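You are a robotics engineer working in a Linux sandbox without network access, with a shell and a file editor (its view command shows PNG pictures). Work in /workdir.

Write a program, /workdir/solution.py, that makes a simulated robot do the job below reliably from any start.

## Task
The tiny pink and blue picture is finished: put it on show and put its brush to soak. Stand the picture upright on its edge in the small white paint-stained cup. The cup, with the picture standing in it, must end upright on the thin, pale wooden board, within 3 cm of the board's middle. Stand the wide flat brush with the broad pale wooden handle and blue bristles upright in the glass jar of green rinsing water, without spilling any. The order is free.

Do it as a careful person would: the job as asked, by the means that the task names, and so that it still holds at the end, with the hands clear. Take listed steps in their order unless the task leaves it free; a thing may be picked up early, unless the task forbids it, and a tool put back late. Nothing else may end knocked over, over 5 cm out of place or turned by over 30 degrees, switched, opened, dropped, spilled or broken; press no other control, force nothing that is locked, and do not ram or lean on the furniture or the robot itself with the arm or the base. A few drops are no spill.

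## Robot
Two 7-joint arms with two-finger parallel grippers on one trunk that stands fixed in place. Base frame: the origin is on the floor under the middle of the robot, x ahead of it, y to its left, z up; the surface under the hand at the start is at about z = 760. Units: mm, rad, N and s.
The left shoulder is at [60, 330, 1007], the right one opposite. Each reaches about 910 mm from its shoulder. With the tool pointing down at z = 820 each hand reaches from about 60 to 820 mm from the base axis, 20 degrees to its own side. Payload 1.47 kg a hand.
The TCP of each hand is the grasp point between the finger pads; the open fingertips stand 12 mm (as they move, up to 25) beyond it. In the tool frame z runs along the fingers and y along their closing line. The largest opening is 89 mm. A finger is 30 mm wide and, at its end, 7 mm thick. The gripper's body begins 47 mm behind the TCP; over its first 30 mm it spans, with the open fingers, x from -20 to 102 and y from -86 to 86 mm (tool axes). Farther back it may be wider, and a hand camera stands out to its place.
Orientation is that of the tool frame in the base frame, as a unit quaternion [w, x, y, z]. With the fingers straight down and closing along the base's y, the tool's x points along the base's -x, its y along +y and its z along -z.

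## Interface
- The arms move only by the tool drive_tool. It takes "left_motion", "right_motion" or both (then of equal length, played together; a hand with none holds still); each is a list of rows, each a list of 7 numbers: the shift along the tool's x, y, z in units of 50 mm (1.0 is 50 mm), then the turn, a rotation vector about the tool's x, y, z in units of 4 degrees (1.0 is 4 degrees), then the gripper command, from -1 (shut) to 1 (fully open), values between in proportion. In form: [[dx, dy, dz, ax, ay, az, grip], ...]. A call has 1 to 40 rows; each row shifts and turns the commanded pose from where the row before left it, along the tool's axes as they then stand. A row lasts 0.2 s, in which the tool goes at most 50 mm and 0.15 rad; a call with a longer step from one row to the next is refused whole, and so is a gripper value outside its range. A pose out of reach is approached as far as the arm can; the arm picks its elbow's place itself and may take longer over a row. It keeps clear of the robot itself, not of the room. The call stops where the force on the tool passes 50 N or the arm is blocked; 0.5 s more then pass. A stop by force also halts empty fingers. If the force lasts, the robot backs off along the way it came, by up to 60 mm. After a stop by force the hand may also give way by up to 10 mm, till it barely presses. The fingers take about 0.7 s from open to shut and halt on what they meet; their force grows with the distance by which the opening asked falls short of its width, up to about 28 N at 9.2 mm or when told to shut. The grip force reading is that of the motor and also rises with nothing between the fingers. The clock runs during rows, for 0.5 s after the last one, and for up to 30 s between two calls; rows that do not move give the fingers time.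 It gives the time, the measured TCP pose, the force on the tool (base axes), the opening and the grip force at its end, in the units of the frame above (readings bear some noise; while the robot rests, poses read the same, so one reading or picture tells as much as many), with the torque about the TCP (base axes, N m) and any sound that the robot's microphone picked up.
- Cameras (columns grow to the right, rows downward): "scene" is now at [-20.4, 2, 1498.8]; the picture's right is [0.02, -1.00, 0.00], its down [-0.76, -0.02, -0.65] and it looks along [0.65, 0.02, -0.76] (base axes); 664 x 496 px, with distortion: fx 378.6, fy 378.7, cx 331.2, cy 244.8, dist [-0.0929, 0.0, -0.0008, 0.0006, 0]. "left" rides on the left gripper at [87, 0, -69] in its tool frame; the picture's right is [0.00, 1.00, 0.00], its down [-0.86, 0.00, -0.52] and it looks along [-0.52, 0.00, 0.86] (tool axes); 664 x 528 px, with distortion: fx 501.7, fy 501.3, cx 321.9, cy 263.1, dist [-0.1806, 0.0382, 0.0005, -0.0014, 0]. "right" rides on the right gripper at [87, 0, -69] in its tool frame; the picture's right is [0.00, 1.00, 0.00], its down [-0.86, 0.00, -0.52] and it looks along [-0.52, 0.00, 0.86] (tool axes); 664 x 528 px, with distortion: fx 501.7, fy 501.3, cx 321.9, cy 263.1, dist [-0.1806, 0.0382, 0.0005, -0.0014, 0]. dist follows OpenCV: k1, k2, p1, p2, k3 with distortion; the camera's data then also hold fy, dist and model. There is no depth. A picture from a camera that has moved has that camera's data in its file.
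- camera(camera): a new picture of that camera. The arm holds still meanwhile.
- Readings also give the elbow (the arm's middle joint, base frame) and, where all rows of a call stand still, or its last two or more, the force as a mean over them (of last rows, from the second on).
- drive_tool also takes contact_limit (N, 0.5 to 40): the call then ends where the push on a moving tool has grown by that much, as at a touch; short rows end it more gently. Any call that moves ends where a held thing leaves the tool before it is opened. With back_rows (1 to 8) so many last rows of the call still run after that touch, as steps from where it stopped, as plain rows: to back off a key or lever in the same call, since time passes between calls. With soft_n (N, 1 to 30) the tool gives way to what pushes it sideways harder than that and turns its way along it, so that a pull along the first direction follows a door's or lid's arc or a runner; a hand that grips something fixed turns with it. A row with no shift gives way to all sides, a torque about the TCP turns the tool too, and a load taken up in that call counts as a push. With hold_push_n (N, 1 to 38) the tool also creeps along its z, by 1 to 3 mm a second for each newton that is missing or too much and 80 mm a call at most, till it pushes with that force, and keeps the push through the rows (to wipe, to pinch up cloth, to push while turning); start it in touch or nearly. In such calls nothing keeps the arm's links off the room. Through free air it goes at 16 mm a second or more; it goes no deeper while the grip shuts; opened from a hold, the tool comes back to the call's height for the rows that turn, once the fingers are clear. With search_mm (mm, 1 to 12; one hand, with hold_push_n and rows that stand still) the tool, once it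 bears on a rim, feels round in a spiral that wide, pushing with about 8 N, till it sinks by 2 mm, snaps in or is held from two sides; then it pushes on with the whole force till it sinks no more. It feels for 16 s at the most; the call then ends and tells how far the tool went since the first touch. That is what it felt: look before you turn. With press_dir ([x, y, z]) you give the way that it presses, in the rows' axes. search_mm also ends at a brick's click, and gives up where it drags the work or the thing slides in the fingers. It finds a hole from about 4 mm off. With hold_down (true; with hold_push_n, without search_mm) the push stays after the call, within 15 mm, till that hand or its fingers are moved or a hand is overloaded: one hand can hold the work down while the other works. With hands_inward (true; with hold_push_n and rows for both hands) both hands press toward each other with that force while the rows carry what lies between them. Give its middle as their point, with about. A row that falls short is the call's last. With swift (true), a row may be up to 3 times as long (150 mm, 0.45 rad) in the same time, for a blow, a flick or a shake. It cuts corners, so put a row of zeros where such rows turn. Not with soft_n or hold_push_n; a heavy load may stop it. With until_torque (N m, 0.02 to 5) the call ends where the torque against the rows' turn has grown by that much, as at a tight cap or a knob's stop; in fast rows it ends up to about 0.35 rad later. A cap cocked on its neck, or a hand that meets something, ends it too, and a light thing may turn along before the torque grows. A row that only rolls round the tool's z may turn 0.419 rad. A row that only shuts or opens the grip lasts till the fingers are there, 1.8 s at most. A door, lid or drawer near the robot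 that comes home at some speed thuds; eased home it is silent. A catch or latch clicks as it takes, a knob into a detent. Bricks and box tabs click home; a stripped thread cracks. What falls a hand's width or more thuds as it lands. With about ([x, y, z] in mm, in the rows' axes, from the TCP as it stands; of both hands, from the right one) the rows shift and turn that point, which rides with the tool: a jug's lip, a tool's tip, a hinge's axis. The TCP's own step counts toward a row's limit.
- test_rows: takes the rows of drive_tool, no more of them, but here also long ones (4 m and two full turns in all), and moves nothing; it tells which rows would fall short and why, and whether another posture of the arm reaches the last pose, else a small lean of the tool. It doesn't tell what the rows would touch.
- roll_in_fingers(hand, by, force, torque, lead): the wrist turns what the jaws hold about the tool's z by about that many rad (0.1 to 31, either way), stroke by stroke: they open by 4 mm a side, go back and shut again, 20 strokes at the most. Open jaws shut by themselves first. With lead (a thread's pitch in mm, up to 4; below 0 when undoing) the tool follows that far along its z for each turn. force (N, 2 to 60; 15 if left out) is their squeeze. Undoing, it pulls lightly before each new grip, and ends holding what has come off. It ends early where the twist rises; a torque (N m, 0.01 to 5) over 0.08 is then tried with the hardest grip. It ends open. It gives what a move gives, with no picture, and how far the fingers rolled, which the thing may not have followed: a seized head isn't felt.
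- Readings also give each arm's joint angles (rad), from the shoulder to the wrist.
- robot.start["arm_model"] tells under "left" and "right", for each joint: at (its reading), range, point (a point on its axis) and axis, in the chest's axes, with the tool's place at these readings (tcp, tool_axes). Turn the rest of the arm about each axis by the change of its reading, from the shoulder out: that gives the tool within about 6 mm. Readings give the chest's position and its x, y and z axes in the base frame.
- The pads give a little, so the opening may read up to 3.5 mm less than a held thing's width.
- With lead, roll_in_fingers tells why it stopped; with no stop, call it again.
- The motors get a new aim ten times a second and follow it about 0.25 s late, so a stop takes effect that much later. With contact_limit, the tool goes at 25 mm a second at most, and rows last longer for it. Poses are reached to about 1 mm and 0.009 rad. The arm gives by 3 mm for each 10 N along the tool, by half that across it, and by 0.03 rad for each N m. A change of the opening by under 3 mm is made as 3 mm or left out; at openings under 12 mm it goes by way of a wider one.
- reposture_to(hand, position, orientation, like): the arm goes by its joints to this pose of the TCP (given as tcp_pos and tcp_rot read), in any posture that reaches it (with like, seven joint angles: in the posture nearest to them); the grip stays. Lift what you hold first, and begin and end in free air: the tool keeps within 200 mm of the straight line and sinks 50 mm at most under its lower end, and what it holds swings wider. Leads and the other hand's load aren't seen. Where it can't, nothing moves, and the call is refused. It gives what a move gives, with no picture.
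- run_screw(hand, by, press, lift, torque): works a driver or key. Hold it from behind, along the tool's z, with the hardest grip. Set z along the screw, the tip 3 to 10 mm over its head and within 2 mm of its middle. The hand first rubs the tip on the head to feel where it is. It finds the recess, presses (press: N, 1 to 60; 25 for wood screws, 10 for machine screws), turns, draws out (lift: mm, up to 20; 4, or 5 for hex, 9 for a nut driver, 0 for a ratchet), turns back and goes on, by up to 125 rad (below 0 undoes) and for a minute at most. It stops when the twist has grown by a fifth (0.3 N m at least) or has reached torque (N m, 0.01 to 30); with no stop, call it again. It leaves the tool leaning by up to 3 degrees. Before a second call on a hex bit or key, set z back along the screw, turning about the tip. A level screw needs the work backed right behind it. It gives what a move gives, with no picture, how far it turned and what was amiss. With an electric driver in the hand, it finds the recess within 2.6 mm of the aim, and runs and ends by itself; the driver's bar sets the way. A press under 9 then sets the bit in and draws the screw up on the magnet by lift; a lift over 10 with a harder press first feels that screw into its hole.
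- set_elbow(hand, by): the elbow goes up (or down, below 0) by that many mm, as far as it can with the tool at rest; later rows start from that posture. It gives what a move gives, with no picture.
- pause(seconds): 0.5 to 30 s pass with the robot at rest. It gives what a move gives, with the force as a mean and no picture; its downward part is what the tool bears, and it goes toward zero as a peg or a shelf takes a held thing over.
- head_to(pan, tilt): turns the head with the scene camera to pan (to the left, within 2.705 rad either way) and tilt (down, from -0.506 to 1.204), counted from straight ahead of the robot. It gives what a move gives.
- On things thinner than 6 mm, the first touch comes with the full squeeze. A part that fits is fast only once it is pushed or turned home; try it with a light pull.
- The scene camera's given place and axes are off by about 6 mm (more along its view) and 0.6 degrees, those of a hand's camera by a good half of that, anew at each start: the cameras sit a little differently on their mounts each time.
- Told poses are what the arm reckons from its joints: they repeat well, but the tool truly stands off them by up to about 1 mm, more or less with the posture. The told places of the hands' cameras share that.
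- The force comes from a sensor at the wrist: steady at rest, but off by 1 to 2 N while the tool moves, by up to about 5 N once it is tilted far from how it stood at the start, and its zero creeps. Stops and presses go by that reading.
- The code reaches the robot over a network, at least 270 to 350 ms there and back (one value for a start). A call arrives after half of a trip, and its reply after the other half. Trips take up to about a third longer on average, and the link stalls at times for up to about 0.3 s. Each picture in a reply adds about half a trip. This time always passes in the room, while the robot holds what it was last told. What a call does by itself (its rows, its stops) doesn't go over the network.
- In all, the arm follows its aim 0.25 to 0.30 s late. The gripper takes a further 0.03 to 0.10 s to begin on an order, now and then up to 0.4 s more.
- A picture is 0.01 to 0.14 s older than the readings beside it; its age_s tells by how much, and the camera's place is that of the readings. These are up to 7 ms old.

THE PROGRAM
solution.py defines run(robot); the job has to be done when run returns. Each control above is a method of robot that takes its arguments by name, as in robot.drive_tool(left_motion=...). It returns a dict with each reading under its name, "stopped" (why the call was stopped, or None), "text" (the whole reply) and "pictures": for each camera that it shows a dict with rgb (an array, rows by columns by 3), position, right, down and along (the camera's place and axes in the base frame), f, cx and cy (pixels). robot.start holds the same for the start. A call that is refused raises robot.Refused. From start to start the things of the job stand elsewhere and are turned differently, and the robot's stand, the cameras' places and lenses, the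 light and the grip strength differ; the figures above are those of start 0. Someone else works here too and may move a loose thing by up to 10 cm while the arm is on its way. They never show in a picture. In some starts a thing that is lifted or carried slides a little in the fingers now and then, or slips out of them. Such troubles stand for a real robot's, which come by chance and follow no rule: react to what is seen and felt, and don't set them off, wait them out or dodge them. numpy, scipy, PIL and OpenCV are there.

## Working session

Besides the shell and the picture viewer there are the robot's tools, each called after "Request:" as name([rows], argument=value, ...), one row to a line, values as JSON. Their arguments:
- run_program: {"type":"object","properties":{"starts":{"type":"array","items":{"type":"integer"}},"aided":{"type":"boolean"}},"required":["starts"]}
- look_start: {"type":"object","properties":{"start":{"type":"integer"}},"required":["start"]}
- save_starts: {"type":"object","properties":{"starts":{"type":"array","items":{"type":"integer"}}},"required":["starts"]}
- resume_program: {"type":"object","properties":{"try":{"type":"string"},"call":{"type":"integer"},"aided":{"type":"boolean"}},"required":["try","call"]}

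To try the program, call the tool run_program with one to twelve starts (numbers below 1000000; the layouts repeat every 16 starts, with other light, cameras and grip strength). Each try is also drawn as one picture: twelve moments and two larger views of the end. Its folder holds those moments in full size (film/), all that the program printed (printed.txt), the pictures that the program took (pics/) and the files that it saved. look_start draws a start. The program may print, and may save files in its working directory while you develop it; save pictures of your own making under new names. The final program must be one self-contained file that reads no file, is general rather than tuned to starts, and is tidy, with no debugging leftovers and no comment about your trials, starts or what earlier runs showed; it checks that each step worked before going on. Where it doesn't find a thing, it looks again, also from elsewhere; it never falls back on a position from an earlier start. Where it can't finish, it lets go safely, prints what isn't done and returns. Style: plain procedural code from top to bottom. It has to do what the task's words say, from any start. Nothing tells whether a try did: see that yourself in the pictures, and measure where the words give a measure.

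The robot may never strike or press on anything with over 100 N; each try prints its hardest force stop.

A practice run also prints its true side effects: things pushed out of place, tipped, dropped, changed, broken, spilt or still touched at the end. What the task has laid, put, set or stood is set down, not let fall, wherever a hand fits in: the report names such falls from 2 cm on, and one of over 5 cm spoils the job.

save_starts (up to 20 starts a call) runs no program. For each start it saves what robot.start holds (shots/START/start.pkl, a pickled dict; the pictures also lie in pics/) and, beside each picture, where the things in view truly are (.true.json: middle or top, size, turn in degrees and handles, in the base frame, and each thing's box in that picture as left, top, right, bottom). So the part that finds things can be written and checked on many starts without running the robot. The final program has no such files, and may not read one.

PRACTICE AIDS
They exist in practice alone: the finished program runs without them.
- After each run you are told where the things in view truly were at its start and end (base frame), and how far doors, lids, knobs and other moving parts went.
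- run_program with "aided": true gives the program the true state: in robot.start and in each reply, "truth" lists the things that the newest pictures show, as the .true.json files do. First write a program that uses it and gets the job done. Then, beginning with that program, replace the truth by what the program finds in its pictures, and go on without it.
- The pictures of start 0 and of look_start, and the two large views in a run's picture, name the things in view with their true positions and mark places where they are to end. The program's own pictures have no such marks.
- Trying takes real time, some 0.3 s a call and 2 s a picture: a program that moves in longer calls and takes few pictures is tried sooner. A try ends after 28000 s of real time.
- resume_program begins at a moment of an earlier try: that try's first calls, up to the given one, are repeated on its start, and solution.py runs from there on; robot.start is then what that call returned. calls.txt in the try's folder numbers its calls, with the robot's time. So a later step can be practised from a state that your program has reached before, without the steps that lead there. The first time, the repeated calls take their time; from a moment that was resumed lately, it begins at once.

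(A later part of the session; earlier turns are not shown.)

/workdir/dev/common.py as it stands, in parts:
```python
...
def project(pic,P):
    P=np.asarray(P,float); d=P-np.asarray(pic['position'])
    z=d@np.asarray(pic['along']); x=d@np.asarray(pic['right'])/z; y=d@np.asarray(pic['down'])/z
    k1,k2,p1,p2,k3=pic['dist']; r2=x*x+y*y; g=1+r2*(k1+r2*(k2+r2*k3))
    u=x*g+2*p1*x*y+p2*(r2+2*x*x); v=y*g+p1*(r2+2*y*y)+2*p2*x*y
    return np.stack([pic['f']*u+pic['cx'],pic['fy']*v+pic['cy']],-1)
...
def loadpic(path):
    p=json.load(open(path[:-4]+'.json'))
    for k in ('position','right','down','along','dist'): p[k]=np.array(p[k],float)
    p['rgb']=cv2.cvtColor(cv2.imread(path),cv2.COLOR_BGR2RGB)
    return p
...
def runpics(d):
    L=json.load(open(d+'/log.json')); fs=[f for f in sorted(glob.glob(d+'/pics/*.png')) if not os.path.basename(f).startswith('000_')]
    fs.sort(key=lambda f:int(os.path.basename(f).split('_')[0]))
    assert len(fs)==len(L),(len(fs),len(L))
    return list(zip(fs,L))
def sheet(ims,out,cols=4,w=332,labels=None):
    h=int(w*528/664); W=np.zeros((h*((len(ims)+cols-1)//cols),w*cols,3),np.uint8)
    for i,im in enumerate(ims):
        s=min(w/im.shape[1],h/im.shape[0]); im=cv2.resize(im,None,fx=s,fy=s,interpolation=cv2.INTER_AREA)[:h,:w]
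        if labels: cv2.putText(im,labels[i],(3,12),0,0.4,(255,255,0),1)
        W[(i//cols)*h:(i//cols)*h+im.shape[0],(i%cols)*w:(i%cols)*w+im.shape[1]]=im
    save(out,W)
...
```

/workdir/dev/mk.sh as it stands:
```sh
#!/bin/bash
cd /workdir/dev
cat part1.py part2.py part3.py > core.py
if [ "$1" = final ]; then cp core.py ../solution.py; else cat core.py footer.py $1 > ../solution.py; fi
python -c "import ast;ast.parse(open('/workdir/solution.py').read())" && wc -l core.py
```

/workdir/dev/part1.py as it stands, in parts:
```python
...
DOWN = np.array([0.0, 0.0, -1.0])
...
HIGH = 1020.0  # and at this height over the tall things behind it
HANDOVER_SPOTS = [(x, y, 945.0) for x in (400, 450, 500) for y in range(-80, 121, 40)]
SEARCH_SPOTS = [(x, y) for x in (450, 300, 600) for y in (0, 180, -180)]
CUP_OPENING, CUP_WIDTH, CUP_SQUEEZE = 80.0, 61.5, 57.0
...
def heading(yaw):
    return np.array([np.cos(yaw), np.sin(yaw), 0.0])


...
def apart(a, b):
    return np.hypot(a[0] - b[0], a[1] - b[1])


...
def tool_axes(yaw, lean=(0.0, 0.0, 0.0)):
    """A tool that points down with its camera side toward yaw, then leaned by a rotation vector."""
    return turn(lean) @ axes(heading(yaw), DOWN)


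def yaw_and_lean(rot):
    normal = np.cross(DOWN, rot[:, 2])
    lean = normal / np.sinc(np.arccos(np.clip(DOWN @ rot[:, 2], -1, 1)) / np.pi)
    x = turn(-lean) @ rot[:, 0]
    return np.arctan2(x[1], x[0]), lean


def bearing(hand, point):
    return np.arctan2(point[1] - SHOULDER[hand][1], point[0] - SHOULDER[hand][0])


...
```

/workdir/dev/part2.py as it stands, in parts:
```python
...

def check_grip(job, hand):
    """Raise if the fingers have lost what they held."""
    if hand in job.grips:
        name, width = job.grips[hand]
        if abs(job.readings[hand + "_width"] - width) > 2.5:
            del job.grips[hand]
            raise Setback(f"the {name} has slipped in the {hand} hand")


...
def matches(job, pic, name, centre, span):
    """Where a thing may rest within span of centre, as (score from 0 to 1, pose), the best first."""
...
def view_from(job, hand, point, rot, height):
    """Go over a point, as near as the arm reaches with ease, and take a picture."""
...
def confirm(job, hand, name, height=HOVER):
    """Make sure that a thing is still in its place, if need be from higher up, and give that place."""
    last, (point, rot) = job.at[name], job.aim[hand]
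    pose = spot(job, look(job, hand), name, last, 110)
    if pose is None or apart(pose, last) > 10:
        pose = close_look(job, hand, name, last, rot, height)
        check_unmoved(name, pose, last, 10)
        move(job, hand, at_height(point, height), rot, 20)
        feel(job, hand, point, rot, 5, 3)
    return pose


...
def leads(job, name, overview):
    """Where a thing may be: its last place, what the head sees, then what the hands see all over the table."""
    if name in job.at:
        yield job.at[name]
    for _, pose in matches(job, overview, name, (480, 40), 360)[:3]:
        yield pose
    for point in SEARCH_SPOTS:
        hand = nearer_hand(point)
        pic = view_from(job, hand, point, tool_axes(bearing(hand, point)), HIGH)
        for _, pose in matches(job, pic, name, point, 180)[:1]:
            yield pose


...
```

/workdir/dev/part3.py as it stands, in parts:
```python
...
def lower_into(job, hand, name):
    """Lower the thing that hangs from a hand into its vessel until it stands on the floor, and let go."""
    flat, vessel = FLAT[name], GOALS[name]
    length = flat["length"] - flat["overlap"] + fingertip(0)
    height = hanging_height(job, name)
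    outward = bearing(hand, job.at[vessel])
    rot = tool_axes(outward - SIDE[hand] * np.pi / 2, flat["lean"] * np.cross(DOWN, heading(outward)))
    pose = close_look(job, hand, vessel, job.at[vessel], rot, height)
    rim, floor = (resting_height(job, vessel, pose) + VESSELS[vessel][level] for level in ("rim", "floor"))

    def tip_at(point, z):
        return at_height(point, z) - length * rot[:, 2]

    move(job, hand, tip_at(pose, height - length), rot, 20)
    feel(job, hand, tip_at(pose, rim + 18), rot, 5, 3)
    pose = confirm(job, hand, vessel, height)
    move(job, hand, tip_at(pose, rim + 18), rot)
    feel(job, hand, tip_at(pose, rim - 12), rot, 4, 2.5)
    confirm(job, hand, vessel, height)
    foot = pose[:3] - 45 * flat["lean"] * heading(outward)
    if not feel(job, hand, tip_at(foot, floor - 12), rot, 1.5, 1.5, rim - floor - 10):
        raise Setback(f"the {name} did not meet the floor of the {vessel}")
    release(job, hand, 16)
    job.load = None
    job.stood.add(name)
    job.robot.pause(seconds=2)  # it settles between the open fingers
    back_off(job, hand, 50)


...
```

```bash
cd /workdir/runs && grep -n -A1 -B1 "find brush" 023_start115/log.txt | grep -v sfind | sed -n '12,60p' | cut -c1-170 | tail -16; grep -n "plan_flat\|truth brush" 023_start115/log.txt 023_start111/log.txt | cut -c1-150;  grep -h -A3 "pick_flat/confirm" 023*/log.txt | grep "find brush" | cut -c1-100; grep -A8 "PIC 61" 023_start111/log.txt | cut -c1-150
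```

```text
43-27   PIC 9 right survey/calibrate
44:      find brush score 1.00 [481.2, -97.1, 770.6, 171] err [-7.8, 1.9, 4.6] next 0.21
45-      calibrate ('right',) {'left': array([ 0.64416234, -0.52150254,  3.1258661 ]), 'right': array([-6.39734345,  1.88710579,  3.34127395])}
--
--
--
--
--
--
187-113   PIC 33 right pick_flat/close_look
188:      find brush score 1.00 [487.8, -98.8, 766.4, 171] err [-1.2, 0.2, 0.4] 
189-114 277.2 pick_flat/move R [509.0, -102.1, 923.6] w 31.9 0.0 F [-0.6, -0.2, -0.6] q7 -2.707 E [123.0, -233.0, 1281.0]  
--
191-116   PIC 34 right pick_flat/confirm
192:      find brush score 0.25 [496.2, -99.8, 766.0, 171] err [7.2, -0.8, -0.0] next 0.13
193-117 282.1 pick_flat/feel R [518.3, -103.6, 796.7] w 31.9 0.0 F [-0.4, 0.1, -0.6] q7 -2.889 E [160.0, -177.0, 1242.0]  
023_start115/log.txt:7:      truth brush [489.0, -99.0, 763.0] tilt 0 yaw 171.0
023_start115/log.txt:99:      plan_flat ('tile',) namespace(hand='left', reverse=1, offset=12, camera_up=1)
023_start115/log.txt:128:      plan_flat ('tile',) namespace(hand='left', reverse=0, offset=12, camera_up=1)
023_start115/log.txt:185:      plan_flat ('brush',) namespace(hand='right', reverse=0, offset=-22, camera_up=0)
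023_start115/log.txt:210:      truth brush [505.0, 244.0, 962.0] tilt 101 yaw -9.0
023_start115/log.txt:215:      truth brush [522.0, 267.0, 947.0] tilt 101 yaw -9.0
023_start115/log.txt:220:      truth brush [522.0, 267.0, 917.0] tilt 101 yaw -9.0
023_start115/log.txt:228:      truth brush [511.0, 267.0, 838.0] tilt 103 yaw -7.0
023_start111/log.txt:7:      truth brush [433.0, -21.0, 763.0] tilt 0 yaw -107.0
023_start111/log.txt:186:      plan_flat ('tile',) namespace(hand='right', reverse=0, offset=12, camera_up=0)
023_start111/log.txt:215:      plan_flat ('tile',) namespace(hand='right', reverse=0, offset=12, camera_up=0)
023_start111/log.txt:271:      plan_flat ('brush',) namespace(hand='right', reverse=0, offset=5, camera_up=0)
023_start111/log.txt:301:      truth brush [531.0, 138.0, 970.0] tilt 101 yaw -18.0
023_start111/log.txt:306:      truth brush [553.0, 157.0, 955.0] tilt 101 yaw -18.0
023_start111/log.txt:311:      truth brush [553.0, 157.0, 925.0] tilt 101 yaw -18.0
023_start111/log.txt:319:      truth brush [544.0, 160.0, 838.0] tilt 103 yaw -19.0
      find brush score 1.00 [367.1, -86.5, 765.3, 1] err [0.1, -0.5, -0.7] 
      find brush score 0.53 [309.8, -146.9, 765.9, 281] err [-11.2, 0.1, -0.1] 
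      find brush score 1.00 [335.9, -147.7, 765.7, 281] err [-2.1, 1.3, -0.3] 
      find brush score 0.86 [336.4, -147.4, 765.8, 281] err [-1.6, 1.6, -0.2] 
      find brush score 1.00 [337.3, -148.0, 765.2, 281] err [-0.7, 1.0, -0.8] 
      find brush score 0.89 [410.8, 43.6, 765.1, 253] err [-0.2, -0.4, -0.9] 
      find brush score 0.94 [399.6, -51.3, 766.5, 89] err [-0.4, 0.7, 0.5] 
      find brush score 1.00 [348.3, -122.5, 765.8, 209] err [0.3, 0.5, -0.2] 
      find brush score 0.76 [312.9, -168.7, 766.7, 8] err [0.9, 0.3, 0.7] 
      find brush score 1.00 [311.6, -168.0, 766.5, 8] err [-0.4, 1.0, 0.5] 
      find brush score 1.00 [311.4, -168.6, 766.4, 8] err [-0.6, 0.4, 0.4] 
      find brush score 0.97 [311.3, -168.9, 766.3, 8] err [-0.7, 0.1, 0.3] 
      find brush score 0.00 None  
      find brush score 1.00 [432.7, -21.1, 766.5, 253] err [-0.3, -0.1, 0.5] 
      find brush score 1.00 [508.5, -88.2, 765.9, 282] err [-0.5, -0.2, -0.1] 
      find brush score 0.86 [278.8, -85.7, 765.1, 172] err [-1.2, 0.3, -0.9] 
      find brush score 1.00 [352.0, -87.2, 766.0, 350] err [0.0, -0.2, -0.0] 
      find brush score 0.25 [496.2, -99.8, 766.0, 171] err [7.2, -0.8, -0.0] next 0.13
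      find brush score 0.94 [361.6, -114.9, 766.4, 140] err [0.6, 0.1, 0.4] 
      find brush score 1.00 [410.2, -158.6, 766.3, 351] err [1.2, -0.6, 0.3] 
175   PIC 61 right pick_flat/confirm
      find brush score 0.00 None  
176 360.8 pick_flat/confirm/close_look/rise R [431.4, -27.0, 955.2] w 32.0 0.1 F [-0.1, -0.8, 0.2] q7 2.559 E [113.0, -291.0, 1297.0]  
177 361.9 pick_flat/confirm/close_look R [425.5, -45.5, 954.8] w 32.0 0.1 F [-0.1, -1.0, 0.7] q7 2.522 E [99.0, -299.0, 1300.0]  
178   PIC 62 right pick_flat/confirm/close_look
      find brush score 1.00 [432.7, -21.1, 766.5, 253] err [-0.3, -0.1, 0.5] 
179 363.8 pick_flat/confirm/move R [431.5, -25.8, 955.0] w 32.0 0.0 F [-0.1, -0.8, 0.3] q7 2.56 E [114.0, -291.0, 1297.0]  
180 369.6 pick_flat/confirm/feel R [431.2, -26.4, 829.5] w 32.0 0.0 F [-0.2, -0.8, 0.5] q7 2.609 E [161.0, -267.0, 1280.0]  
181 371.9 pick_flat/feel R [431.8, -26.1, 795.9] w 32.0 0.1 F [-0.3, -0.7, 0.4] q7 2.628 E [179.0, -258.0, 1270.0]  
```

```bash
cd /workdir/dev && python - <<'EOF'
from common import *
ims=[];labs=[]
for d,i in (('023_start115',34),('023_start111',61),('023_start111',0),('023_start107',42)):
    f,l=runpics('../runs/'+d)[i]; ims.append(loadpic(f)['rgb']); labs.append(d+':%d'%i)
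sheet(ims,'m1.png',cols=2,w=664,labels=labs)
EOF
```

```text
(no output)
```

View /workdir/dev/m1.png

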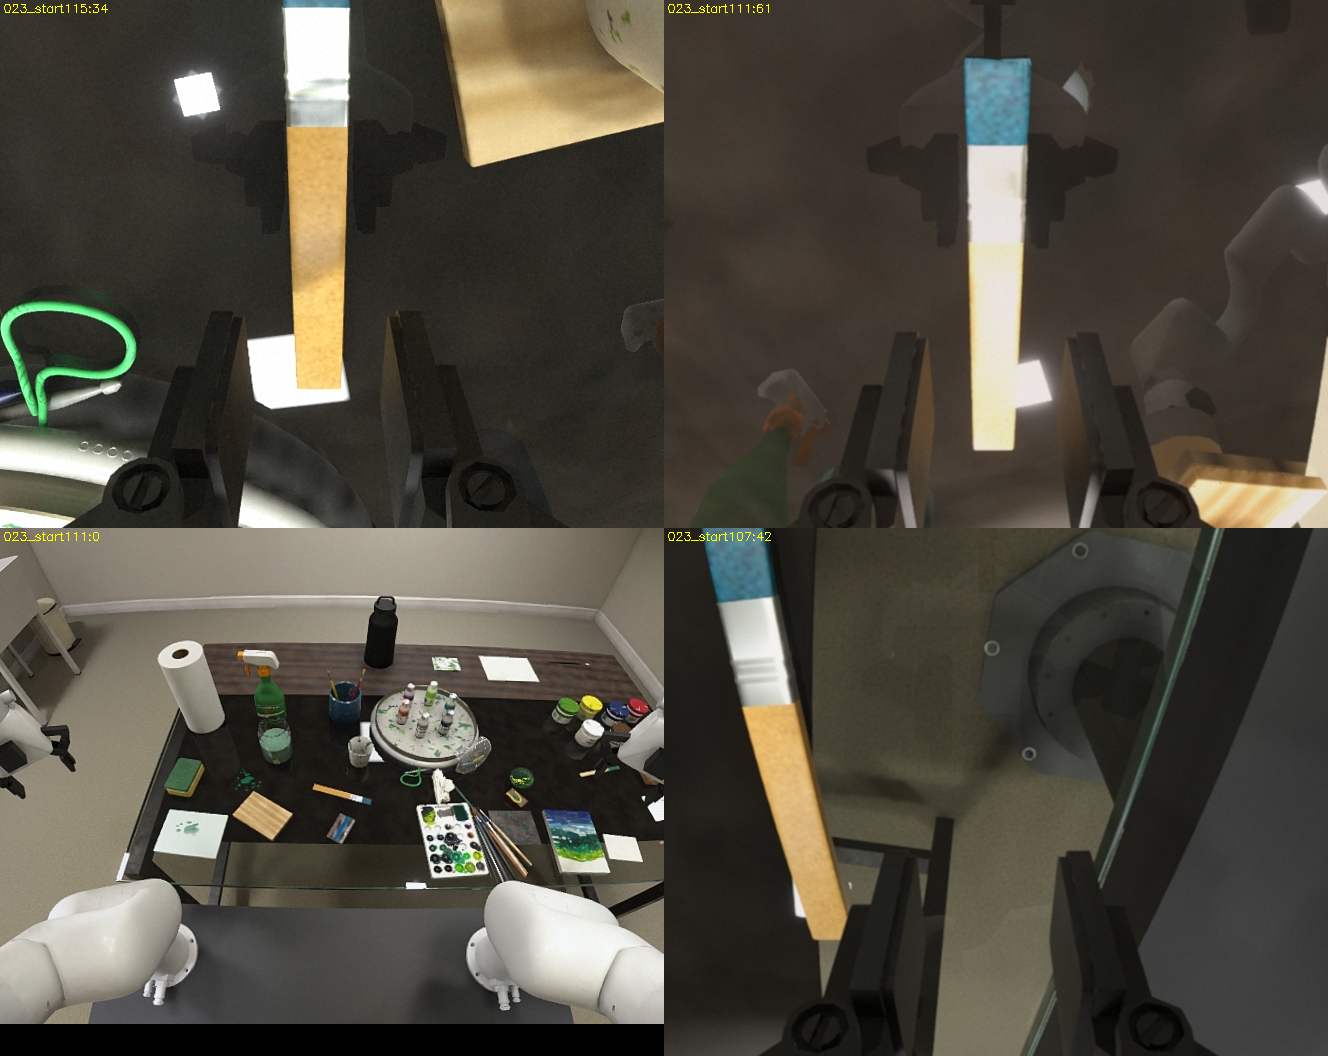

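```bash
cd /workdir/dev && python - <<'EOF'
def rep(a,b):
    global s
    assert s.count(a)==1,(a,s.count(a))
    s=s.replace(a,b)
s=open('part2.py').read()
rep('''def check_grip(job, hand):
    """Raise if the fingers have lost what they held."""
    if hand in job.grips:
        name, width = job.grips[hand]
        if abs(job.readings[hand + "_width"] - width) > 2.5:
            del job.grips[hand]
            raise''','''def check_grips(job):
    """Raise if a hand has lost what it held."""
    for hand, (name, width) in job.grips.items():
        if abs(job.readings[hand + "_width"] - width) > 2.5:
            del job.grips[hand]
            raise''')
rep("    check_grip(job, hand)\n","    check_grips(job)\n")
rep("if pose is None or apart(pose, last) > 10:","if pose is None or apart(pose, last) > 5:")
rep('''        pic = view_from(job, hand, point, tool_axes(bearing(hand, point)), HIGH)
        for _, pose in matches(job, pic, name, point, 180)[:1]:''','''        outward = bearing(hand, point)
        pic = view_from(job, hand, point, tool_axes(outward, lean_toward(outward, 0.4)), HIGH)
        for _, pose in matches(job, pic, name, point, 200)[:1]:''')
open('part2.py','w').write(s)
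s=open('part3.py').read()
rep('flat["lean"] * np.cross(DOWN, heading(outward))','lean_toward(outward, flat["lean"])')
open('part3.py','w').write(s)
s=open('part1.py').read()
rep('''def yaw_and_lean(rot):''','''def lean_toward(yaw, angle):
    return angle * np.cross(DOWN, heading(yaw))


def yaw_and_lean(rot):''')
rep("SEARCH_SPOTS = [(x, y) for x in (450, 300, 600) for y in (0, 180, -180)]","SEARCH_SPOTS = [(x, y) for x in (550, 350) for y in (50, -130, 230)]")
open('part1.py','w').write(s)
EOF
./mk.sh; time python ev5.py 016 021 023 | cut -c1-330
```

```text
858 core.py
(False, 'board', 'false') 26 med 0.12 [(0.16, '016/30:10', [396.0, -119.0]), (0.16, '016/30:8', [396.0, -119.0]), (0.16, '023/111:14', [281.0, 74.0]), (0.17, '016/27:24', [253.0, -43.0])] 
(False, 'brush', 'false') 1 med 0.1 [(0.1, '023/107:50', [429.0, 106.0])] 
(False, 'cup', 'false') 84 med 0.12 [(0.17, '023/115:8', [413.0, -231.0]), (0.18, '023/112:8', [424.0, -223.0]), (0.19, '021/104:34', [432.0, -301.0]), (0.2, '016/27:4', [328.0, -272.0])] 
(False, 'jar', 'false') 4 med 0.12 [(0.1, '023/107:56', [465.0, 308.0]), (0.1, '023/112:44', [391.0, 308.0]), (0.12, '023/108:22', [523.0, 390.0]), (0.13, '023/117:42', [629.0, 208.0])] 
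(False, 'tile', 'false') 4 med 0.12 [(0.1, '023/111:18', [367.0, -550.0]), (0.11, '016/77:36', [350.0, 287.0]), (0.12, '023/108:20', [387.0, 325.0]), (0.13, '016/30:22', [559.0, -70.0])] 
(True, 'board', 'false') 91 med 0.12 [(0.16, '016/77:19', [528.0, 277.0]), (0.16, '016/77:35', [531.0, 279.0]), (0.2, '016/30:0', [396.0, -119.0]), (0.2, '023/110:0', [390.0, -116.0])] 
(True, 'board', 'true') 204 med 0.55 [(0.38, '023/108:25', 0), (0.39, '021/103:39', 0), (0.4, '023/108:33', 0), (0.41, '023/109:25', 0)] Counter({0: 204})
(True, 'brush', 'false') 2 med 0.16 [(0.16, '023/115:16', [461.0, 23.0]), (0.16, '023/115:19', [460.0, 23.0])] 
(True, 'brush', 'true') 129 med 1.0 [(0.51, '021/104:31', 0), (0.51, '021/104:39', 0), (0.51, '021/104:48', 0), (0.51, '021/104:51', 0)] Counter({0: 129})
(True, 'cup', 'false') 203 med 0.23 [(0.37, '023/114:38', [296.0, -254.0]), (0.38, '023/114:0', [296.0, -254.0]), (0.39, '023/114:40', [296.0, -254.0]), (0.4, '023/114:27', [296.0, -254.0])] 
(True, 'cup', 'true') 204 med 0.36 [(0.0, '016/18:30', -1), (0.0, '016/18:35', -1), (0.0, '016/18:41', -1), (0.0, '016/18:43', -1)] Counter({0: 145, -1: 57, 1: 2})
(True, 'jar', 'false') 136 med 0.13 [(0.21, '023/116:0', [567.0, 356.0]), (0.21, '023/116:38', [567.0, 357.0]), (0.22, '023/116:16', [567.0, 356.0]), (0.22, '023/116:27', [567.0, 356.0])] 
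(True, 'jar', 'true') 204 med 0.65 [(0.0, '023/107:30', -1), (0.0, '023/109:33', -1), (0.0, '023/109:39', -1), (0.0, '023/109:42', -1)] Counter({0: 194, -1: 4, 1: 3, 2: 3})
(True, 'tile', 'false') 9 med 0.11 [(0.11, '021/104:55', [592.0, -108.0]), (0.11, '023/110:0', [831.0, -34.0]), (0.13, '021/104:31', [591.0, -108.0]), (0.13, '023/110:43', [832.0, -34.0])] 
(True, 'tile', 'true') 72 med 0.93 [(0.62, '023/115:16', 0), (0.62, '023/115:19', 0), (0.82, '023/112:0', 0), (0.83, '016/77:0', 0)] Counter({0: 72})
real	5m9.457s
user	9m44.698s
sys	0m3.895s
```

Request:
run_program(starts=[111,104,118,119,120,121,122,123], aided=true)

```text
start 111: the program ran to its end; ended at 357 s after 160 calls; force stops 0; side effects: none; picture: runs/024_start111/film.png
truly, at the start (base frame, mm): acrylic picture tile middle [340.0, -19.0, 762.0], turned -155.0 degrees; white mixing cup middle [543.0, -68.0, 790.0], turned 121.0 degrees; birch plaque middle [371.0, 168.0, 764.0], turned 58.0 degrees; flat wash brush middle [433.0, -21.0, 763.0], turned -107.0 degrees; rinsing jar middle [566.0, 152.0, 812.0], turned -130.0 degrees; crumpled paper wad middle [447.0, -276.0, 780.0], turned -90.0 degrees; slate bottle cap middle [612.0, -234.0, 857.0], turned -110.0 degrees; paint palette middle [314.0, -271.0, 765.0], turned -86.0 degrees; green yarn loop middle [485.0, -204.0, 765.0]; teal filbert brush middle [409.0, -332.0, 766.0], turned 25.0 degrees; blue pencil middle [506.0, -263.0, 763.0], turned 98.0 degrees; grey crochet hook middle [514.0, -253.0, 763.0], turned 101.0 degrees; slate paint bottle middle [612.0, -234.0, 821.0], turned -110.0 degrees; rust bottle cap middle [662.0, -189.0, 857.0], turned -170.0 degrees; navy bottle cap middle [625.0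, -301.0, 857.0], turned -50.0 degrees; green round brush middle [313.0, -338.0, 763.0], turned 4.0 degrees
truly, at the end (base frame, mm): acrylic picture tile middle [373.0, 170.0, 808.0], turned 62.0 degrees; white mixing cup middle [372.0, 169.0, 799.0], turned 133.0 degrees; birch plaque middle [371.0, 168.0, 764.0], turned 58.0 degrees; flat wash brush middle [544.0, 159.0, 838.0], turned -20.0 degrees; rinsing jar middle [566.0, 152.0, 812.0], turned -130.0 degrees; unfinished landscape painting middle [305.0, -575.0, 766.0], turned -93.0 degrees; grey mixing plate middle [345.0, -435.0, 760.0], turned -90.0 degrees; cream liner brush middle [324.0, -399.0, 764.0], turned 32.0 degrees; yellow yarn scrap middle [420.0, -452.0, 776.0]; blue flat brush middle [295.0, -390.0, 771.0], turned 24.0 degrees; birch spotter brush middle [317.0, -385.0, 765.0], turned 26.0 degrees; red lead box middle [422.0, -459.0, 767.0], turned -143.0 degrees; amber round brush middle [305.0, -382.0, 764.0], turned 26.0 degrees; black rigger brush middle [304.0, -367.0, 769.0], turned 19.0 degrees; black long brush middle [288.0, -374.0, 763.0], turned 19.0 degrees; green yarn ball middle [473.0, -482.0, 783.0]
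truly, parts that move: water mister trigger turns from 0 (shut) to 20 (open) degrees: -0 at the start, -0 to -0 on the way, -0 at the end
Setback: the tile has been moved
Done: the picture stands in the cup on the board, and the brush in the jar.

start 104: the program ran to its end; ended at 364 s after 157 calls; force stops 0; side effects: none; picture: runs/024_start104/film.png
truly, at the start (base frame, mm): acrylic picture tile middle [320.0, -114.0, 762.0], turned 135.0 degrees; white mixing cup middle [467.0, -59.0, 790.0], turned 40.0 degrees; birch plaque middle [355.0, 81.0, 764.0], turned 166.0 degrees; flat wash brush middle [511.0, -143.0, 763.0], turned 3.0 degrees; rinsing jar middle [613.0, -12.0, 812.0], turned -28.0 degrees; crumpled paper wad middle [497.0, -326.0, 780.0], turned -90.0 degrees; green yarn loop middle [535.0, -254.0, 765.0]; slate bottle cap middle [662.0, -284.0, 857.0], turned -110.0 degrees; paint palette middle [364.0, -321.0, 765.0], turned -86.0 degrees; grey crochet hook middle [564.0, -303.0, 763.0], turned 101.0 degrees; blue pencil middle [556.0, -313.0, 763.0], turned 98.0 degrees; rust bottle cap middle [712.0, -239.0, 857.0], turned -170.0 degrees; slate paint bottle middle [662.0, -284.0, 821.0], turned -110.0 degrees; teal filbert brush middle [459.0, -382.0, 766.0], turned 25.0 degrees; navy bottle cap middle [675.0, -351.0, 857.0], turned -50.0 degrees; frosted mixing slab middle [370.0, 280.0, 763.0], turned -95.0 degrees
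truly, at the end (base frame, mm): acrylic picture tile middle [356.0, 82.0, 808.0], turned 50.0 degrees; white mixing cup middle [356.0, 81.0, 799.0], turned 35.0 degrees; birch plaque middle [355.0, 81.0, 764.0], turned 166.0 degrees; flat wash brush middle [593.0, -1.0, 838.0], turned -32.0 degrees; rinsing jar middle [613.0, -12.0, 812.0], turned -28.0 degrees; blue flat brush middle [345.0, -440.0, 771.0], turned 24.0 degrees; cream liner brush middle [374.0, -449.0, 764.0], turned 32.0 degrees; birch spotter brush middle [367.0, -435.0, 765.0], turned 26.0 degrees; black rigger brush middle [354.0, -417.0, 769.0], turned 19.0 degrees; amber round brush middle [355.0, -431.0, 764.0], turned 26.0 degrees; black long brush middle [338.0, -424.0, 763.0], turned 19.0 degrees; grey mixing plate middle [395.0, -485.0, 760.0], turned -90.0 degrees; silver shader brush middle [326.0, -406.0, 764.0], turned 12.0 degrees; unfinished landscape painting middle [355.0, -625.0, 766.0], turned -93.0 degrees; black detail brush middle [305.0, -401.0, 762.0], turned 8.0 degrees; slate blue brush middle [352.0, -409.0, 763.0], turned 14.0 degrees
truly, parts that move: water mister trigger turns from 0 (shut) to 20 (open) degrees: -0 at the start, -0 to -0 on the way, -0 at the end
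Setback: the cup has been moved
Done: the picture stands in the cup on the board, and the brush in the jar.

start 118: the program ran to its end; ended at 388 s after 170 calls; force stops 0; side effects: none; picture: runs/024_start118/film.png
truly, at the start (base frame, mm): acrylic picture tile middle [313.0, 19.0, 762.0], turned 153.0 degrees; white mixing cup middle [432.0, -78.0, 790.0], turned -9.0 degrees; birch plaque middle [415.0, 143.0, 764.0], turned 164.0 degrees; flat wash brush middle [296.0, -99.0, 763.0], turned 160.0 degrees; rinsing jar middle [554.0, 111.0, 812.0], turned -67.0 degrees; crumpled paper wad middle [447.0, -276.0, 780.0], turned -90.0 degrees; paint palette middle [314.0, -271.0, 765.0], turned -86.0 degrees; slate bottle cap middle [612.0, -234.0, 857.0], turned -110.0 degrees; green yarn loop middle [485.0, -204.0, 765.0]; water mister trigger middle [700.0, 221.0, 940.0], turned to -0.0 degrees (shut 0.0, open 20.0); teal filbert brush middle [409.0, -332.0, 766.0], turned 25.0 degrees; green round brush middle [313.0, -338.0, 763.0], turned 4.0 degrees; navy bottle cap middle [625.0, -301.0, 857.0], turned -50.0 degrees; blue pencil middle [506.0, -263.0, 763.0], turned 98.0 degrees; grey crochet hook middle [514.0, -253.0, 763.0], turned 101.0 degrees; slate paint bottle middle [612.0, -234.0, 821.0], turned -110.0 degrees
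truly, at the end (base frame, mm): acrylic picture tile middle [418.0, 144.0, 808.0], turned -118.0 degrees; white mixing cup middle [417.0, 144.0, 799.0], turned 7.0 degrees; birch plaque middle [415.0, 143.0, 764.0], turned 164.0 degrees; flat wash brush middle [338.0, -80.0, 768.0], turned -45.0 degrees; rinsing jar middle [554.0, 111.0, 812.0], turned -67.0 degrees; unfinished landscape painting middle [305.0, -575.0, 766.0], turned -93.0 degrees; grey mixing plate middle [345.0, -435.0, 760.0], turned -90.0 degrees; cream liner brush middle [324.0, -399.0, 764.0], turned 32.0 degrees; yellow yarn scrap middle [420.0, -452.0, 776.0]; blue flat brush middle [295.0, -390.0, 771.0], turned 24.0 degrees; birch spotter brush middle [317.0, -385.0, 765.0], turned 26.0 degrees; red lead box middle [422.0, -459.0, 767.0], turned -143.0 degrees; amber round brush middle [305.0, -382.0, 764.0], turned 26.0 degrees; black rigger brush middle [304.0, -367.0, 769.0], turned 19.0 degrees; black long brush middle [288.0, -374.0, 763.0], turned 19.0 degrees; green yarn ball middle [473.0, -482.0, 783.0]
truly, parts that move: water mister trigger turns from 0 (shut) to 20 (open) degrees: -0 at the start, -0 to -0 on the way, -0 at the end
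Setback: the cup has been moved
Setback: the tile has slipped in the right hand
Setback: the brush has slipped in the right hand
Done: the picture stands in the cup on the board, and the brush in the jar.

start 119: the program ran to its end; ended at 1141 s after 466 calls; force stops 0; side effects: none; picture: runs/024_start119/film.png
truly, at the start (base frame, mm): acrylic picture tile middle [358.0, 44.0, 762.0], turned 64.0 degrees; white mixing cup middle [639.0, -45.0, 790.0], turned 97.0 degrees; birch plaque middle [336.0, 194.0, 764.0], turned 167.0 degrees; flat wash brush middle [489.0, -40.0, 763.0], turned -53.0 degrees; rinsing jar middle [639.0, 66.0, 812.0], turned 139.0 degrees; frosted mixing slab middle [370.0, 330.0, 763.0], turned -95.0 degrees; paint palette middle [364.0, -271.0, 765.0], turned -86.0 degrees; sponge middle [520.0, 380.0, 776.0]; crumpled paper wad middle [497.0, -276.0, 780.0], turned -90.0 degrees; water mister trigger middle [750.0, 221.0, 940.0], turned to -0.0 degrees (shut 0.0, open 20.0); green yarn loop middle [535.0, -204.0, 765.0]; slate bottle cap middle [662.0, -234.0, 857.0], turned -110.0 degrees; green round brush middle [363.0, -338.0, 763.0], turned 4.0 degrees; grey crochet hook middle [564.0, -253.0, 763.0], turned 101.0 degrees; teal filbert brush middle [459.0, -332.0, 766.0], turned 25.0 degrees; blue pencil middle [556.0, -263.0, 763.0], turned 98.0 degrees
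truly, at the end (base frame, mm): acrylic picture tile middle [459.0, -79.0, 780.0], turned 138.0 degrees; white mixing cup middle [336.0, 195.0, 799.0], turned 133.0 degrees; birch plaque middle [336.0, 194.0, 764.0], turned 167.0 degrees; flat wash brush middle [617.0, 76.0, 838.0], turned -24.0 degrees; rinsing jar middle [639.0, 66.0, 812.0], turned 139.0 degrees; unfinished landscape painting middle [355.0, -575.0, 766.0], turned -93.0 degrees; cream liner brush middle [374.0, -399.0, 764.0], turned 32.0 degrees; blue flat brush middle [345.0, -390.0, 771.0], turned 24.0 degrees; grey mixing plate middle [395.0, -435.0, 760.0], turned -90.0 degrees; birch spotter brush middle [367.0, -385.0, 765.0], turned 26.0 degrees; amber round brush middle [355.0, -381.0, 764.0], turned 26.0 degrees; black rigger brush middle [354.0, -367.0, 769.0], turned 19.0 degrees; black long brush middle [338.0, -374.0, 763.0], turned 19.0 degrees; silver shader brush middle [326.0, -356.0, 764.0], turned 12.0 degrees; yellow yarn scrap middle [470.0, -452.0, 776.0]; slate blue brush middle [352.0, -359.0, 763.0], turned 14.0 degrees
truly, parts that move: water mister trigger turns from 0 (shut) to 20 (open) degrees: -0 at the start, -0 to -0 on the way, -0 at the end
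Setback: the tile has been moved
Setback: the tile has slipped in the left hand
Setback: the tile is nowhere to be seen
Setback: the tile is nowhere to be seen
Setback: the tile is nowhere to be seen
Setback: the tile is nowhere to be seen
Setback: the tile is nowhere to be seen
Setback: the tile is nowhere to be seen
Setback: the tile is nowhere to be seen
Setback: the tile is nowhere to be seen
Not done: the tile does not stand in the cup.

start 120: the program ran to its end; ended at 357 s after 155 calls; force stops 0; side effects: none; picture: runs/024_start120/film.png
truly, at the start (base frame, mm): acrylic picture tile middle [320.0, -114.0, 762.0], turned 135.0 degrees; white mixing cup middle [467.0, -59.0, 790.0], turned 40.0 degrees; birch plaque middle [355.0, 81.0, 764.0], turned 166.0 degrees; flat wash brush middle [511.0, -143.0, 763.0], turned 3.0 degrees; rinsing jar middle [613.0, -12.0, 812.0], turned -28.0 degrees; frosted mixing slab middle [370.0, 280.0, 763.0], turned -95.0 degrees; paint palette middle [364.0, -321.0, 765.0], turned -86.0 degrees; sponge middle [520.0, 330.0, 776.0]; crumpled paper wad middle [497.0, -326.0, 780.0], turned -90.0 degrees; green round brush middle [363.0, -388.0, 763.0], turned 4.0 degrees; black detail brush middle [305.0, -401.0, 762.0], turned 8.0 degrees; silver shader brush middle [326.0, -407.0, 764.0], turned 12.0 degrees; slate blue brush middle [352.0, -410.0, 763.0], turned 14.0 degrees; black rigger brush middle [354.0, -417.0, 769.0], turned 19.0 degrees; green yarn loop middle [535.0, -254.0, 765.0]; teal filbert brush middle [459.0, -382.0, 766.0], turned 25.0 degrees
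truly, at the end (base frame, mm): acrylic picture tile middle [355.0, 79.0, 808.0], turned 50.0 degrees; white mixing cup middle [354.0, 80.0, 799.0], turned 44.0 degrees; birch plaque middle [355.0, 81.0, 764.0], turned 166.0 degrees; flat wash brush middle [594.0, 2.0, 838.0], turned -25.0 degrees; rinsing jar middle [613.0, -12.0, 812.0], turned -28.0 degrees; blue flat brush middle [345.0, -440.0, 771.0], turned 24.0 degrees; cream liner brush middle [374.0, -449.0, 764.0], turned 32.0 degrees; birch spotter brush middle [367.0, -435.0, 765.0], turned 26.0 degrees; black rigger brush middle [354.0, -417.0, 769.0], turned 19.0 degrees; amber round brush middle [355.0, -432.0, 764.0], turned 26.0 degrees; black long brush middle [338.0, -424.0, 763.0], turned 19.0 degrees; grey mixing plate middle [395.0, -485.0, 760.0], turned -90.0 degrees; unfinished landscape painting middle [355.0, -625.0, 766.0], turned -93.0 degrees; silver shader brush middle [326.0, -407.0, 764.0], turned 12.0 degrees; slate blue brush middle [352.0, -410.0, 763.0], turned 14.0 degrees; black detail brush middle [305.0, -401.0, 762.0], turned 8.0 degrees
truly, parts that move: water mister trigger turns from 0 (shut) to 20 (open) degrees: -0 at the start, -0 to -0 on the way, -0 at the end
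Setback: the tile has been moved
Done: the picture stands in the cup on the board, and the brush in the jar.

start 121: the program ran to its end; ended at 339 s after 144 calls; force stops 0; side effects: none; picture: runs/024_start121/film.png
truly, at the start (base frame, mm): acrylic picture tile middle [264.0, -68.0, 762.0], turned 25.0 degrees; white mixing cup middle [519.0, 27.0, 790.0], turned 170.0 degrees; birch plaque middle [316.0, 170.0, 764.0], turned 131.0 degrees; flat wash brush middle [429.0, -51.0, 763.0], turned -96.0 degrees; rinsing jar middle [586.0, 127.0, 812.0], turned 84.0 degrees; frosted mixing slab middle [320.0, 330.0, 763.0], turned -95.0 degrees; water mister trigger middle [700.0, 221.0, 940.0], turned to -0.0 degrees (shut 0.0, open 20.0); sponge middle [470.0, 380.0, 776.0]; slate bottle cap middle [612.0, -234.0, 857.0], turned -110.0 degrees; crumpled paper wad middle [447.0, -276.0, 780.0], turned -90.0 degrees; green yarn loop middle [485.0, -204.0, 765.0]; paint palette middle [314.0, -271.0, 765.0], turned -86.0 degrees; rust bottle cap middle [662.0, -189.0, 857.0], turned -170.0 degrees; slate paint bottle middle [612.0, -234.0, 821.0], turned -110.0 degrees; grey crochet hook middle [514.0, -253.0, 763.0], turned 101.0 degrees; blue pencil middle [506.0, -263.0, 763.0], turned 98.0 degrees
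truly, at the end (base frame, mm): acrylic picture tile middle [317.0, 175.0, 808.0], turned 58.0 degrees; white mixing cup middle [317.0, 174.0, 799.0], turned 167.0 degrees; birch plaque middle [316.0, 170.0, 764.0], turned 131.0 degrees; flat wash brush middle [567.0, 141.0, 838.0], turned -9.0 degrees; rinsing jar middle [586.0, 127.0, 812.0], turned 84.0 degrees; unfinished landscape painting middle [305.0, -575.0, 766.0], turned -93.0 degrees; grey mixing plate middle [345.0, -435.0, 760.0], turned -90.0 degrees; cream liner brush middle [324.0, -399.0, 764.0], turned 32.0 degrees; yellow yarn scrap middle [420.0, -452.0, 776.0]; blue flat brush middle [295.0, -390.0, 771.0], turned 24.0 degrees; birch spotter brush middle [317.0, -385.0, 765.0], turned 26.0 degrees; red lead box middle [422.0, -459.0, 767.0], turned -143.0 degrees; amber round brush middle [305.0, -382.0, 764.0], turned 26.0 degrees; black rigger brush middle [304.0, -367.0, 769.0], turned 19.0 degrees; black long brush middle [288.0, -374.0, 763.0], turned 19.0 degrees; green yarn ball middle [473.0, -482.0, 783.0]
truly, parts that move: water mister trigger turns from 0 (shut) to 20 (open) degrees: -0 at the start, -0 to -0 on the way, -0 at the end
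Done: the picture stands in the cup on the board, and the brush in the jar.

start 122: the program ran to its end; ended at 341 s after 143 calls; force stops 0; side effects: none; picture: runs/024_start122/film.png
truly, at the start (base frame, mm): acrylic picture tile middle [401.0, 131.0, 762.0], turned 28.0 degrees; white mixing cup middle [368.0, 23.0, 790.0], turned 118.0 degrees; birch plaque middle [263.0, 217.0, 764.0], turned -104.0 degrees; flat wash brush middle [367.0, -86.0, 763.0], turned 1.0 degrees; rinsing jar middle [546.0, 187.0, 812.0], turned 77.0 degrees; water mister trigger middle [700.0, 271.0, 940.0], turned to -0.0 degrees (shut 0.0, open 20.0); slate bottle cap middle [612.0, -184.0, 857.0], turned -110.0 degrees; frosted mixing slab middle [320.0, 380.0, 763.0], turned -95.0 degrees; crumpled paper wad middle [447.0, -226.0, 780.0], turned -90.0 degrees; green yarn loop middle [485.0, -154.0, 765.0]; sponge middle [470.0, 430.0, 776.0]; paint palette middle [314.0, -221.0, 765.0], turned -86.0 degrees; rust bottle cap middle [662.0, -139.0, 857.0], turned -170.0 degrees; navy bottle cap middle [625.0, -251.0, 857.0], turned -50.0 degrees; slate paint bottle middle [612.0, -184.0, 821.0], turned -110.0 degrees; blue pencil middle [506.0, -213.0, 763.0], turned 98.0 degrees
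truly, at the end (base frame, mm): acrylic picture tile middle [264.0, 221.0, 808.0], turned 61.0 degrees; white mixing cup middle [263.0, 221.0, 799.0], turned 134.0 degrees; birch plaque middle [263.0, 217.0, 764.0], turned -104.0 degrees; flat wash brush middle [524.0, 196.0, 838.0], turned -15.0 degrees; rinsing jar middle [546.0, 187.0, 812.0], turned 77.0 degrees; unfinished landscape painting middle [305.0, -525.0, 766.0], turned -93.0 degrees; small test panel middle [285.0, -650.0, 762.0], turned -98.0 degrees; frosted mixing slab middle [320.0, 380.0, 763.0], turned -95.0 degrees; yellow yarn scrap middle [420.0, -402.0, 776.0]; grey mixing plate middle [345.0, -385.0, 760.0], turned -90.0 degrees; red lead box middle [423.0, -409.0, 767.0], turned -143.0 degrees; cream liner brush middle [324.0, -349.0, 764.0], turned 32.0 degrees; green yarn ball middle [473.0, -432.0, 783.0]; blue flat brush middle [295.0, -340.0, 771.0], turned 24.0 degrees; birch spotter brush middle [317.0, -335.0, 765.0], turned 26.0 degrees; sponge middle [470.0, 430.0, 776.0]
truly, parts that move: water mister trigger turns from 0 (shut) to 20 (open) degrees: -0 at the start, -0 to -0 on the way, -0 at the end
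Done: the picture stands in the cup on the board, and the brush in the jar.

start 123: the program ran to its end; ended at 377 s after 158 calls; force stops 0; side effects: none; picture: runs/024_start123/film.png
truly, at the start (base frame, mm): acrylic picture tile middle [345.0, -81.0, 762.0], turned -151.0 degrees; white mixing cup middle [461.0, -176.0, 790.0], turned -30.0 degrees; birch plaque middle [558.0, -13.0, 764.0], turned 76.0 degrees; flat wash brush middle [247.0, -140.0, 763.0], turned -81.0 degrees; rinsing jar middle [598.0, 153.0, 812.0], turned -115.0 degrees; crumpled paper wad middle [447.0, -326.0, 780.0], turned -90.0 degrees; water mister trigger middle [700.0, 171.0, 940.0], turned to -0.0 degrees (shut 0.0, open 20.0); paint palette middle [314.0, -321.0, 765.0], turned -86.0 degrees; green yarn loop middle [485.0, -254.0, 765.0]; slate bottle cap middle [612.0, -284.0, 857.0], turned -110.0 degrees; frosted mixing slab middle [320.0, 280.0, 763.0], turned -95.0 degrees; teal filbert brush middle [409.0, -382.0, 766.0], turned 25.0 degrees; rust bottle cap middle [662.0, -239.0, 857.0], turned -170.0 degrees; blue pencil middle [505.0, -313.0, 763.0], turned 98.0 degrees; grey crochet hook middle [514.0, -303.0, 763.0], turned 101.0 degrees; slate paint bottle middle [612.0, -284.0, 821.0], turned -110.0 degrees
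truly, at the end (base frame, mm): acrylic picture tile middle [560.0, -14.0, 808.0], turned 55.0 degrees; white mixing cup middle [560.0, -15.0, 799.0], turned -19.0 degrees; birch plaque middle [558.0, -13.0, 764.0], turned 76.0 degrees; flat wash brush middle [575.0, 160.0, 838.0], turned -18.0 degrees; rinsing jar middle [598.0, 153.0, 812.0], turned -115.0 degrees; blue flat brush middle [295.0, -440.0, 771.0], turned 24.0 degrees; cream liner brush middle [324.0, -449.0, 764.0], turned 32.0 degrees; grey mixing plate middle [345.0, -485.0, 760.0], turned -90.0 degrees; birch spotter brush middle [317.0, -435.0, 765.0], turned 26.0 degrees; amber round brush middle [305.0, -432.0, 764.0], turned 26.0 degrees; black rigger brush middle [304.0, -417.0, 769.0], turned 19.0 degrees; yellow yarn scrap middle [420.0, -502.0, 776.0]; black long brush middle [288.0, -424.0, 763.0], turned 19.0 degrees; unfinished landscape painting middle [305.0, -625.0, 766.0], turned -93.0 degrees; slate blue brush middle [302.0, -410.0, 763.0], turned 14.0 degrees; red lead box middle [422.0, -509.0, 767.0], turned -143.0 degrees
truly, parts that move: water mister trigger turns from 0 (shut) to 20 (open) degrees: -0 at the start, -0 to -0 on the way, -0 at the end
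Setback: the tile has slipped in the right hand
Done: the picture stands in the cup on the board, and the brush in the jar.
```

```bash
cd /workdir/runs && grep -B3 -A3 'slipped' 024_start118/log.txt | grep -v sfind | cut -c1-230 | tail -8; sed -n '/brush has slipped/,$p' 024_start118/log.txt | grep -v "^[0-9]* [0-9.]* " | cut -c1-110 | grep -v "sfind [bcj][oua]" | head -50; echo ====; grep -B3 -A5 'slipped' 024_start119/log.txt | grep -v sfind | cut -c1-230
```

```text
--
      plan_handover (array([290.93044045, -96.96546904, 765.50009433]),) [400. -40. 945.]
133 303.2 pick_flat/move R [291.2, -97.3, 955.6] w 16.5 28.4 F [0.1, 0.3, -0.4] q7 -1.93 E [14.0, -409.0, 1290.0]  
134 308.1 hand_over/move R [352.1, -76.8, 949.3] w 0.0 22.4 F [-0.5, 0.3, 0.2] q7 -0.124 E [0.0, -369.0, 1296.0] stopped in row 21 (right hand): the held thing left the tool; the commanded pose is now the measured one 
!! Setback: the brush has slipped in the right hand
135 309.2 survey/park/rise R [352.0, -76.8, 955.3] w 0.0 23.0 F [-0.3, 0.4, 0.2] q7 -0.117 E [-2.0, -371.0, 1295.0]  
136 312.8 survey/park R [299.4, -520.4, 1020.0] w 0.0 22.6 F [0.1, 0.4, 0.1] q7 0.206 E [-76.0, -316.0, 1272.0]  
137   PIC 40 scene survey
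!! Setback: the brush has slipped in the right hand
!! Done: the picture stands in the cup on the board, and the brush in the jar.
====
91 224.7 hand_over/back_off/move R [399.8, -150.0, 994.5] w 61.1 0.3 F [-1.0, -0.4, -0.8] q7 1.328 E [2.0, -388.0, 1293.0]  
92 228.3 hand_over/park R [299.4, -519.9, 1019.7] w 61.1 0.0 F [-0.4, 0.0, -0.2] q7 0.45 E [-109.0, -396.0, 1243.0]  
93 231.2 lower_into/close_look L [363.0, 60.0, 961.8] w 0.0 21.0 F [0.0, 0.6, -0.2] q7 -0.497 E [47.0, 405.0, 1295.0] stopped in row 11 (left hand): the held thing left the tool; the commanded pose is now the measured one 
!! Setback: the tile has slipped in the left hand
94 235.9 survey/park L [299.0, 518.4, 1019.5] w 0.0 20.9 F [0.0, 0.1, -0.3] q7 0.361 E [-99.0, 365.0, 1257.0]  
95   PIC 30 scene survey
      truth tile [459.0, -79.0, 780.0] tilt 90 yaw 138.0
```

```bash
cd /workdir/dev && python - <<'EOF'
from common import *
ims=[];labs=[]
for d,k in (('024_start118','brush'),('024_start119','tile')):
    n=0
    for i,(f,l) in enumerate(runpics('../runs/'+d)):
        t=l['truth'].get(k)
        if t and 766<t['centre'][2]<790 and n<5:
            pic=loadpic(f); u,v=project(pic,np.array(t['centre'])).astype(int)
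            h=50 if l['cam']=='scene' else 130
            im=cv2.copyMakeBorder(pic['rgb'],200,200,200,200,0)[v+200-h:v+200+h,u+200-h:u+200+h]
            if im.size==0: continue
            ims.append(im); labs.append(d[-3:]+':%d %s tilt %s'%(i,l['cam'],t['tilt'])); n+=1
sheet(ims,'m1.png',cols=5,w=320,labels=labs)
EOF
```

```text
(no output)
```

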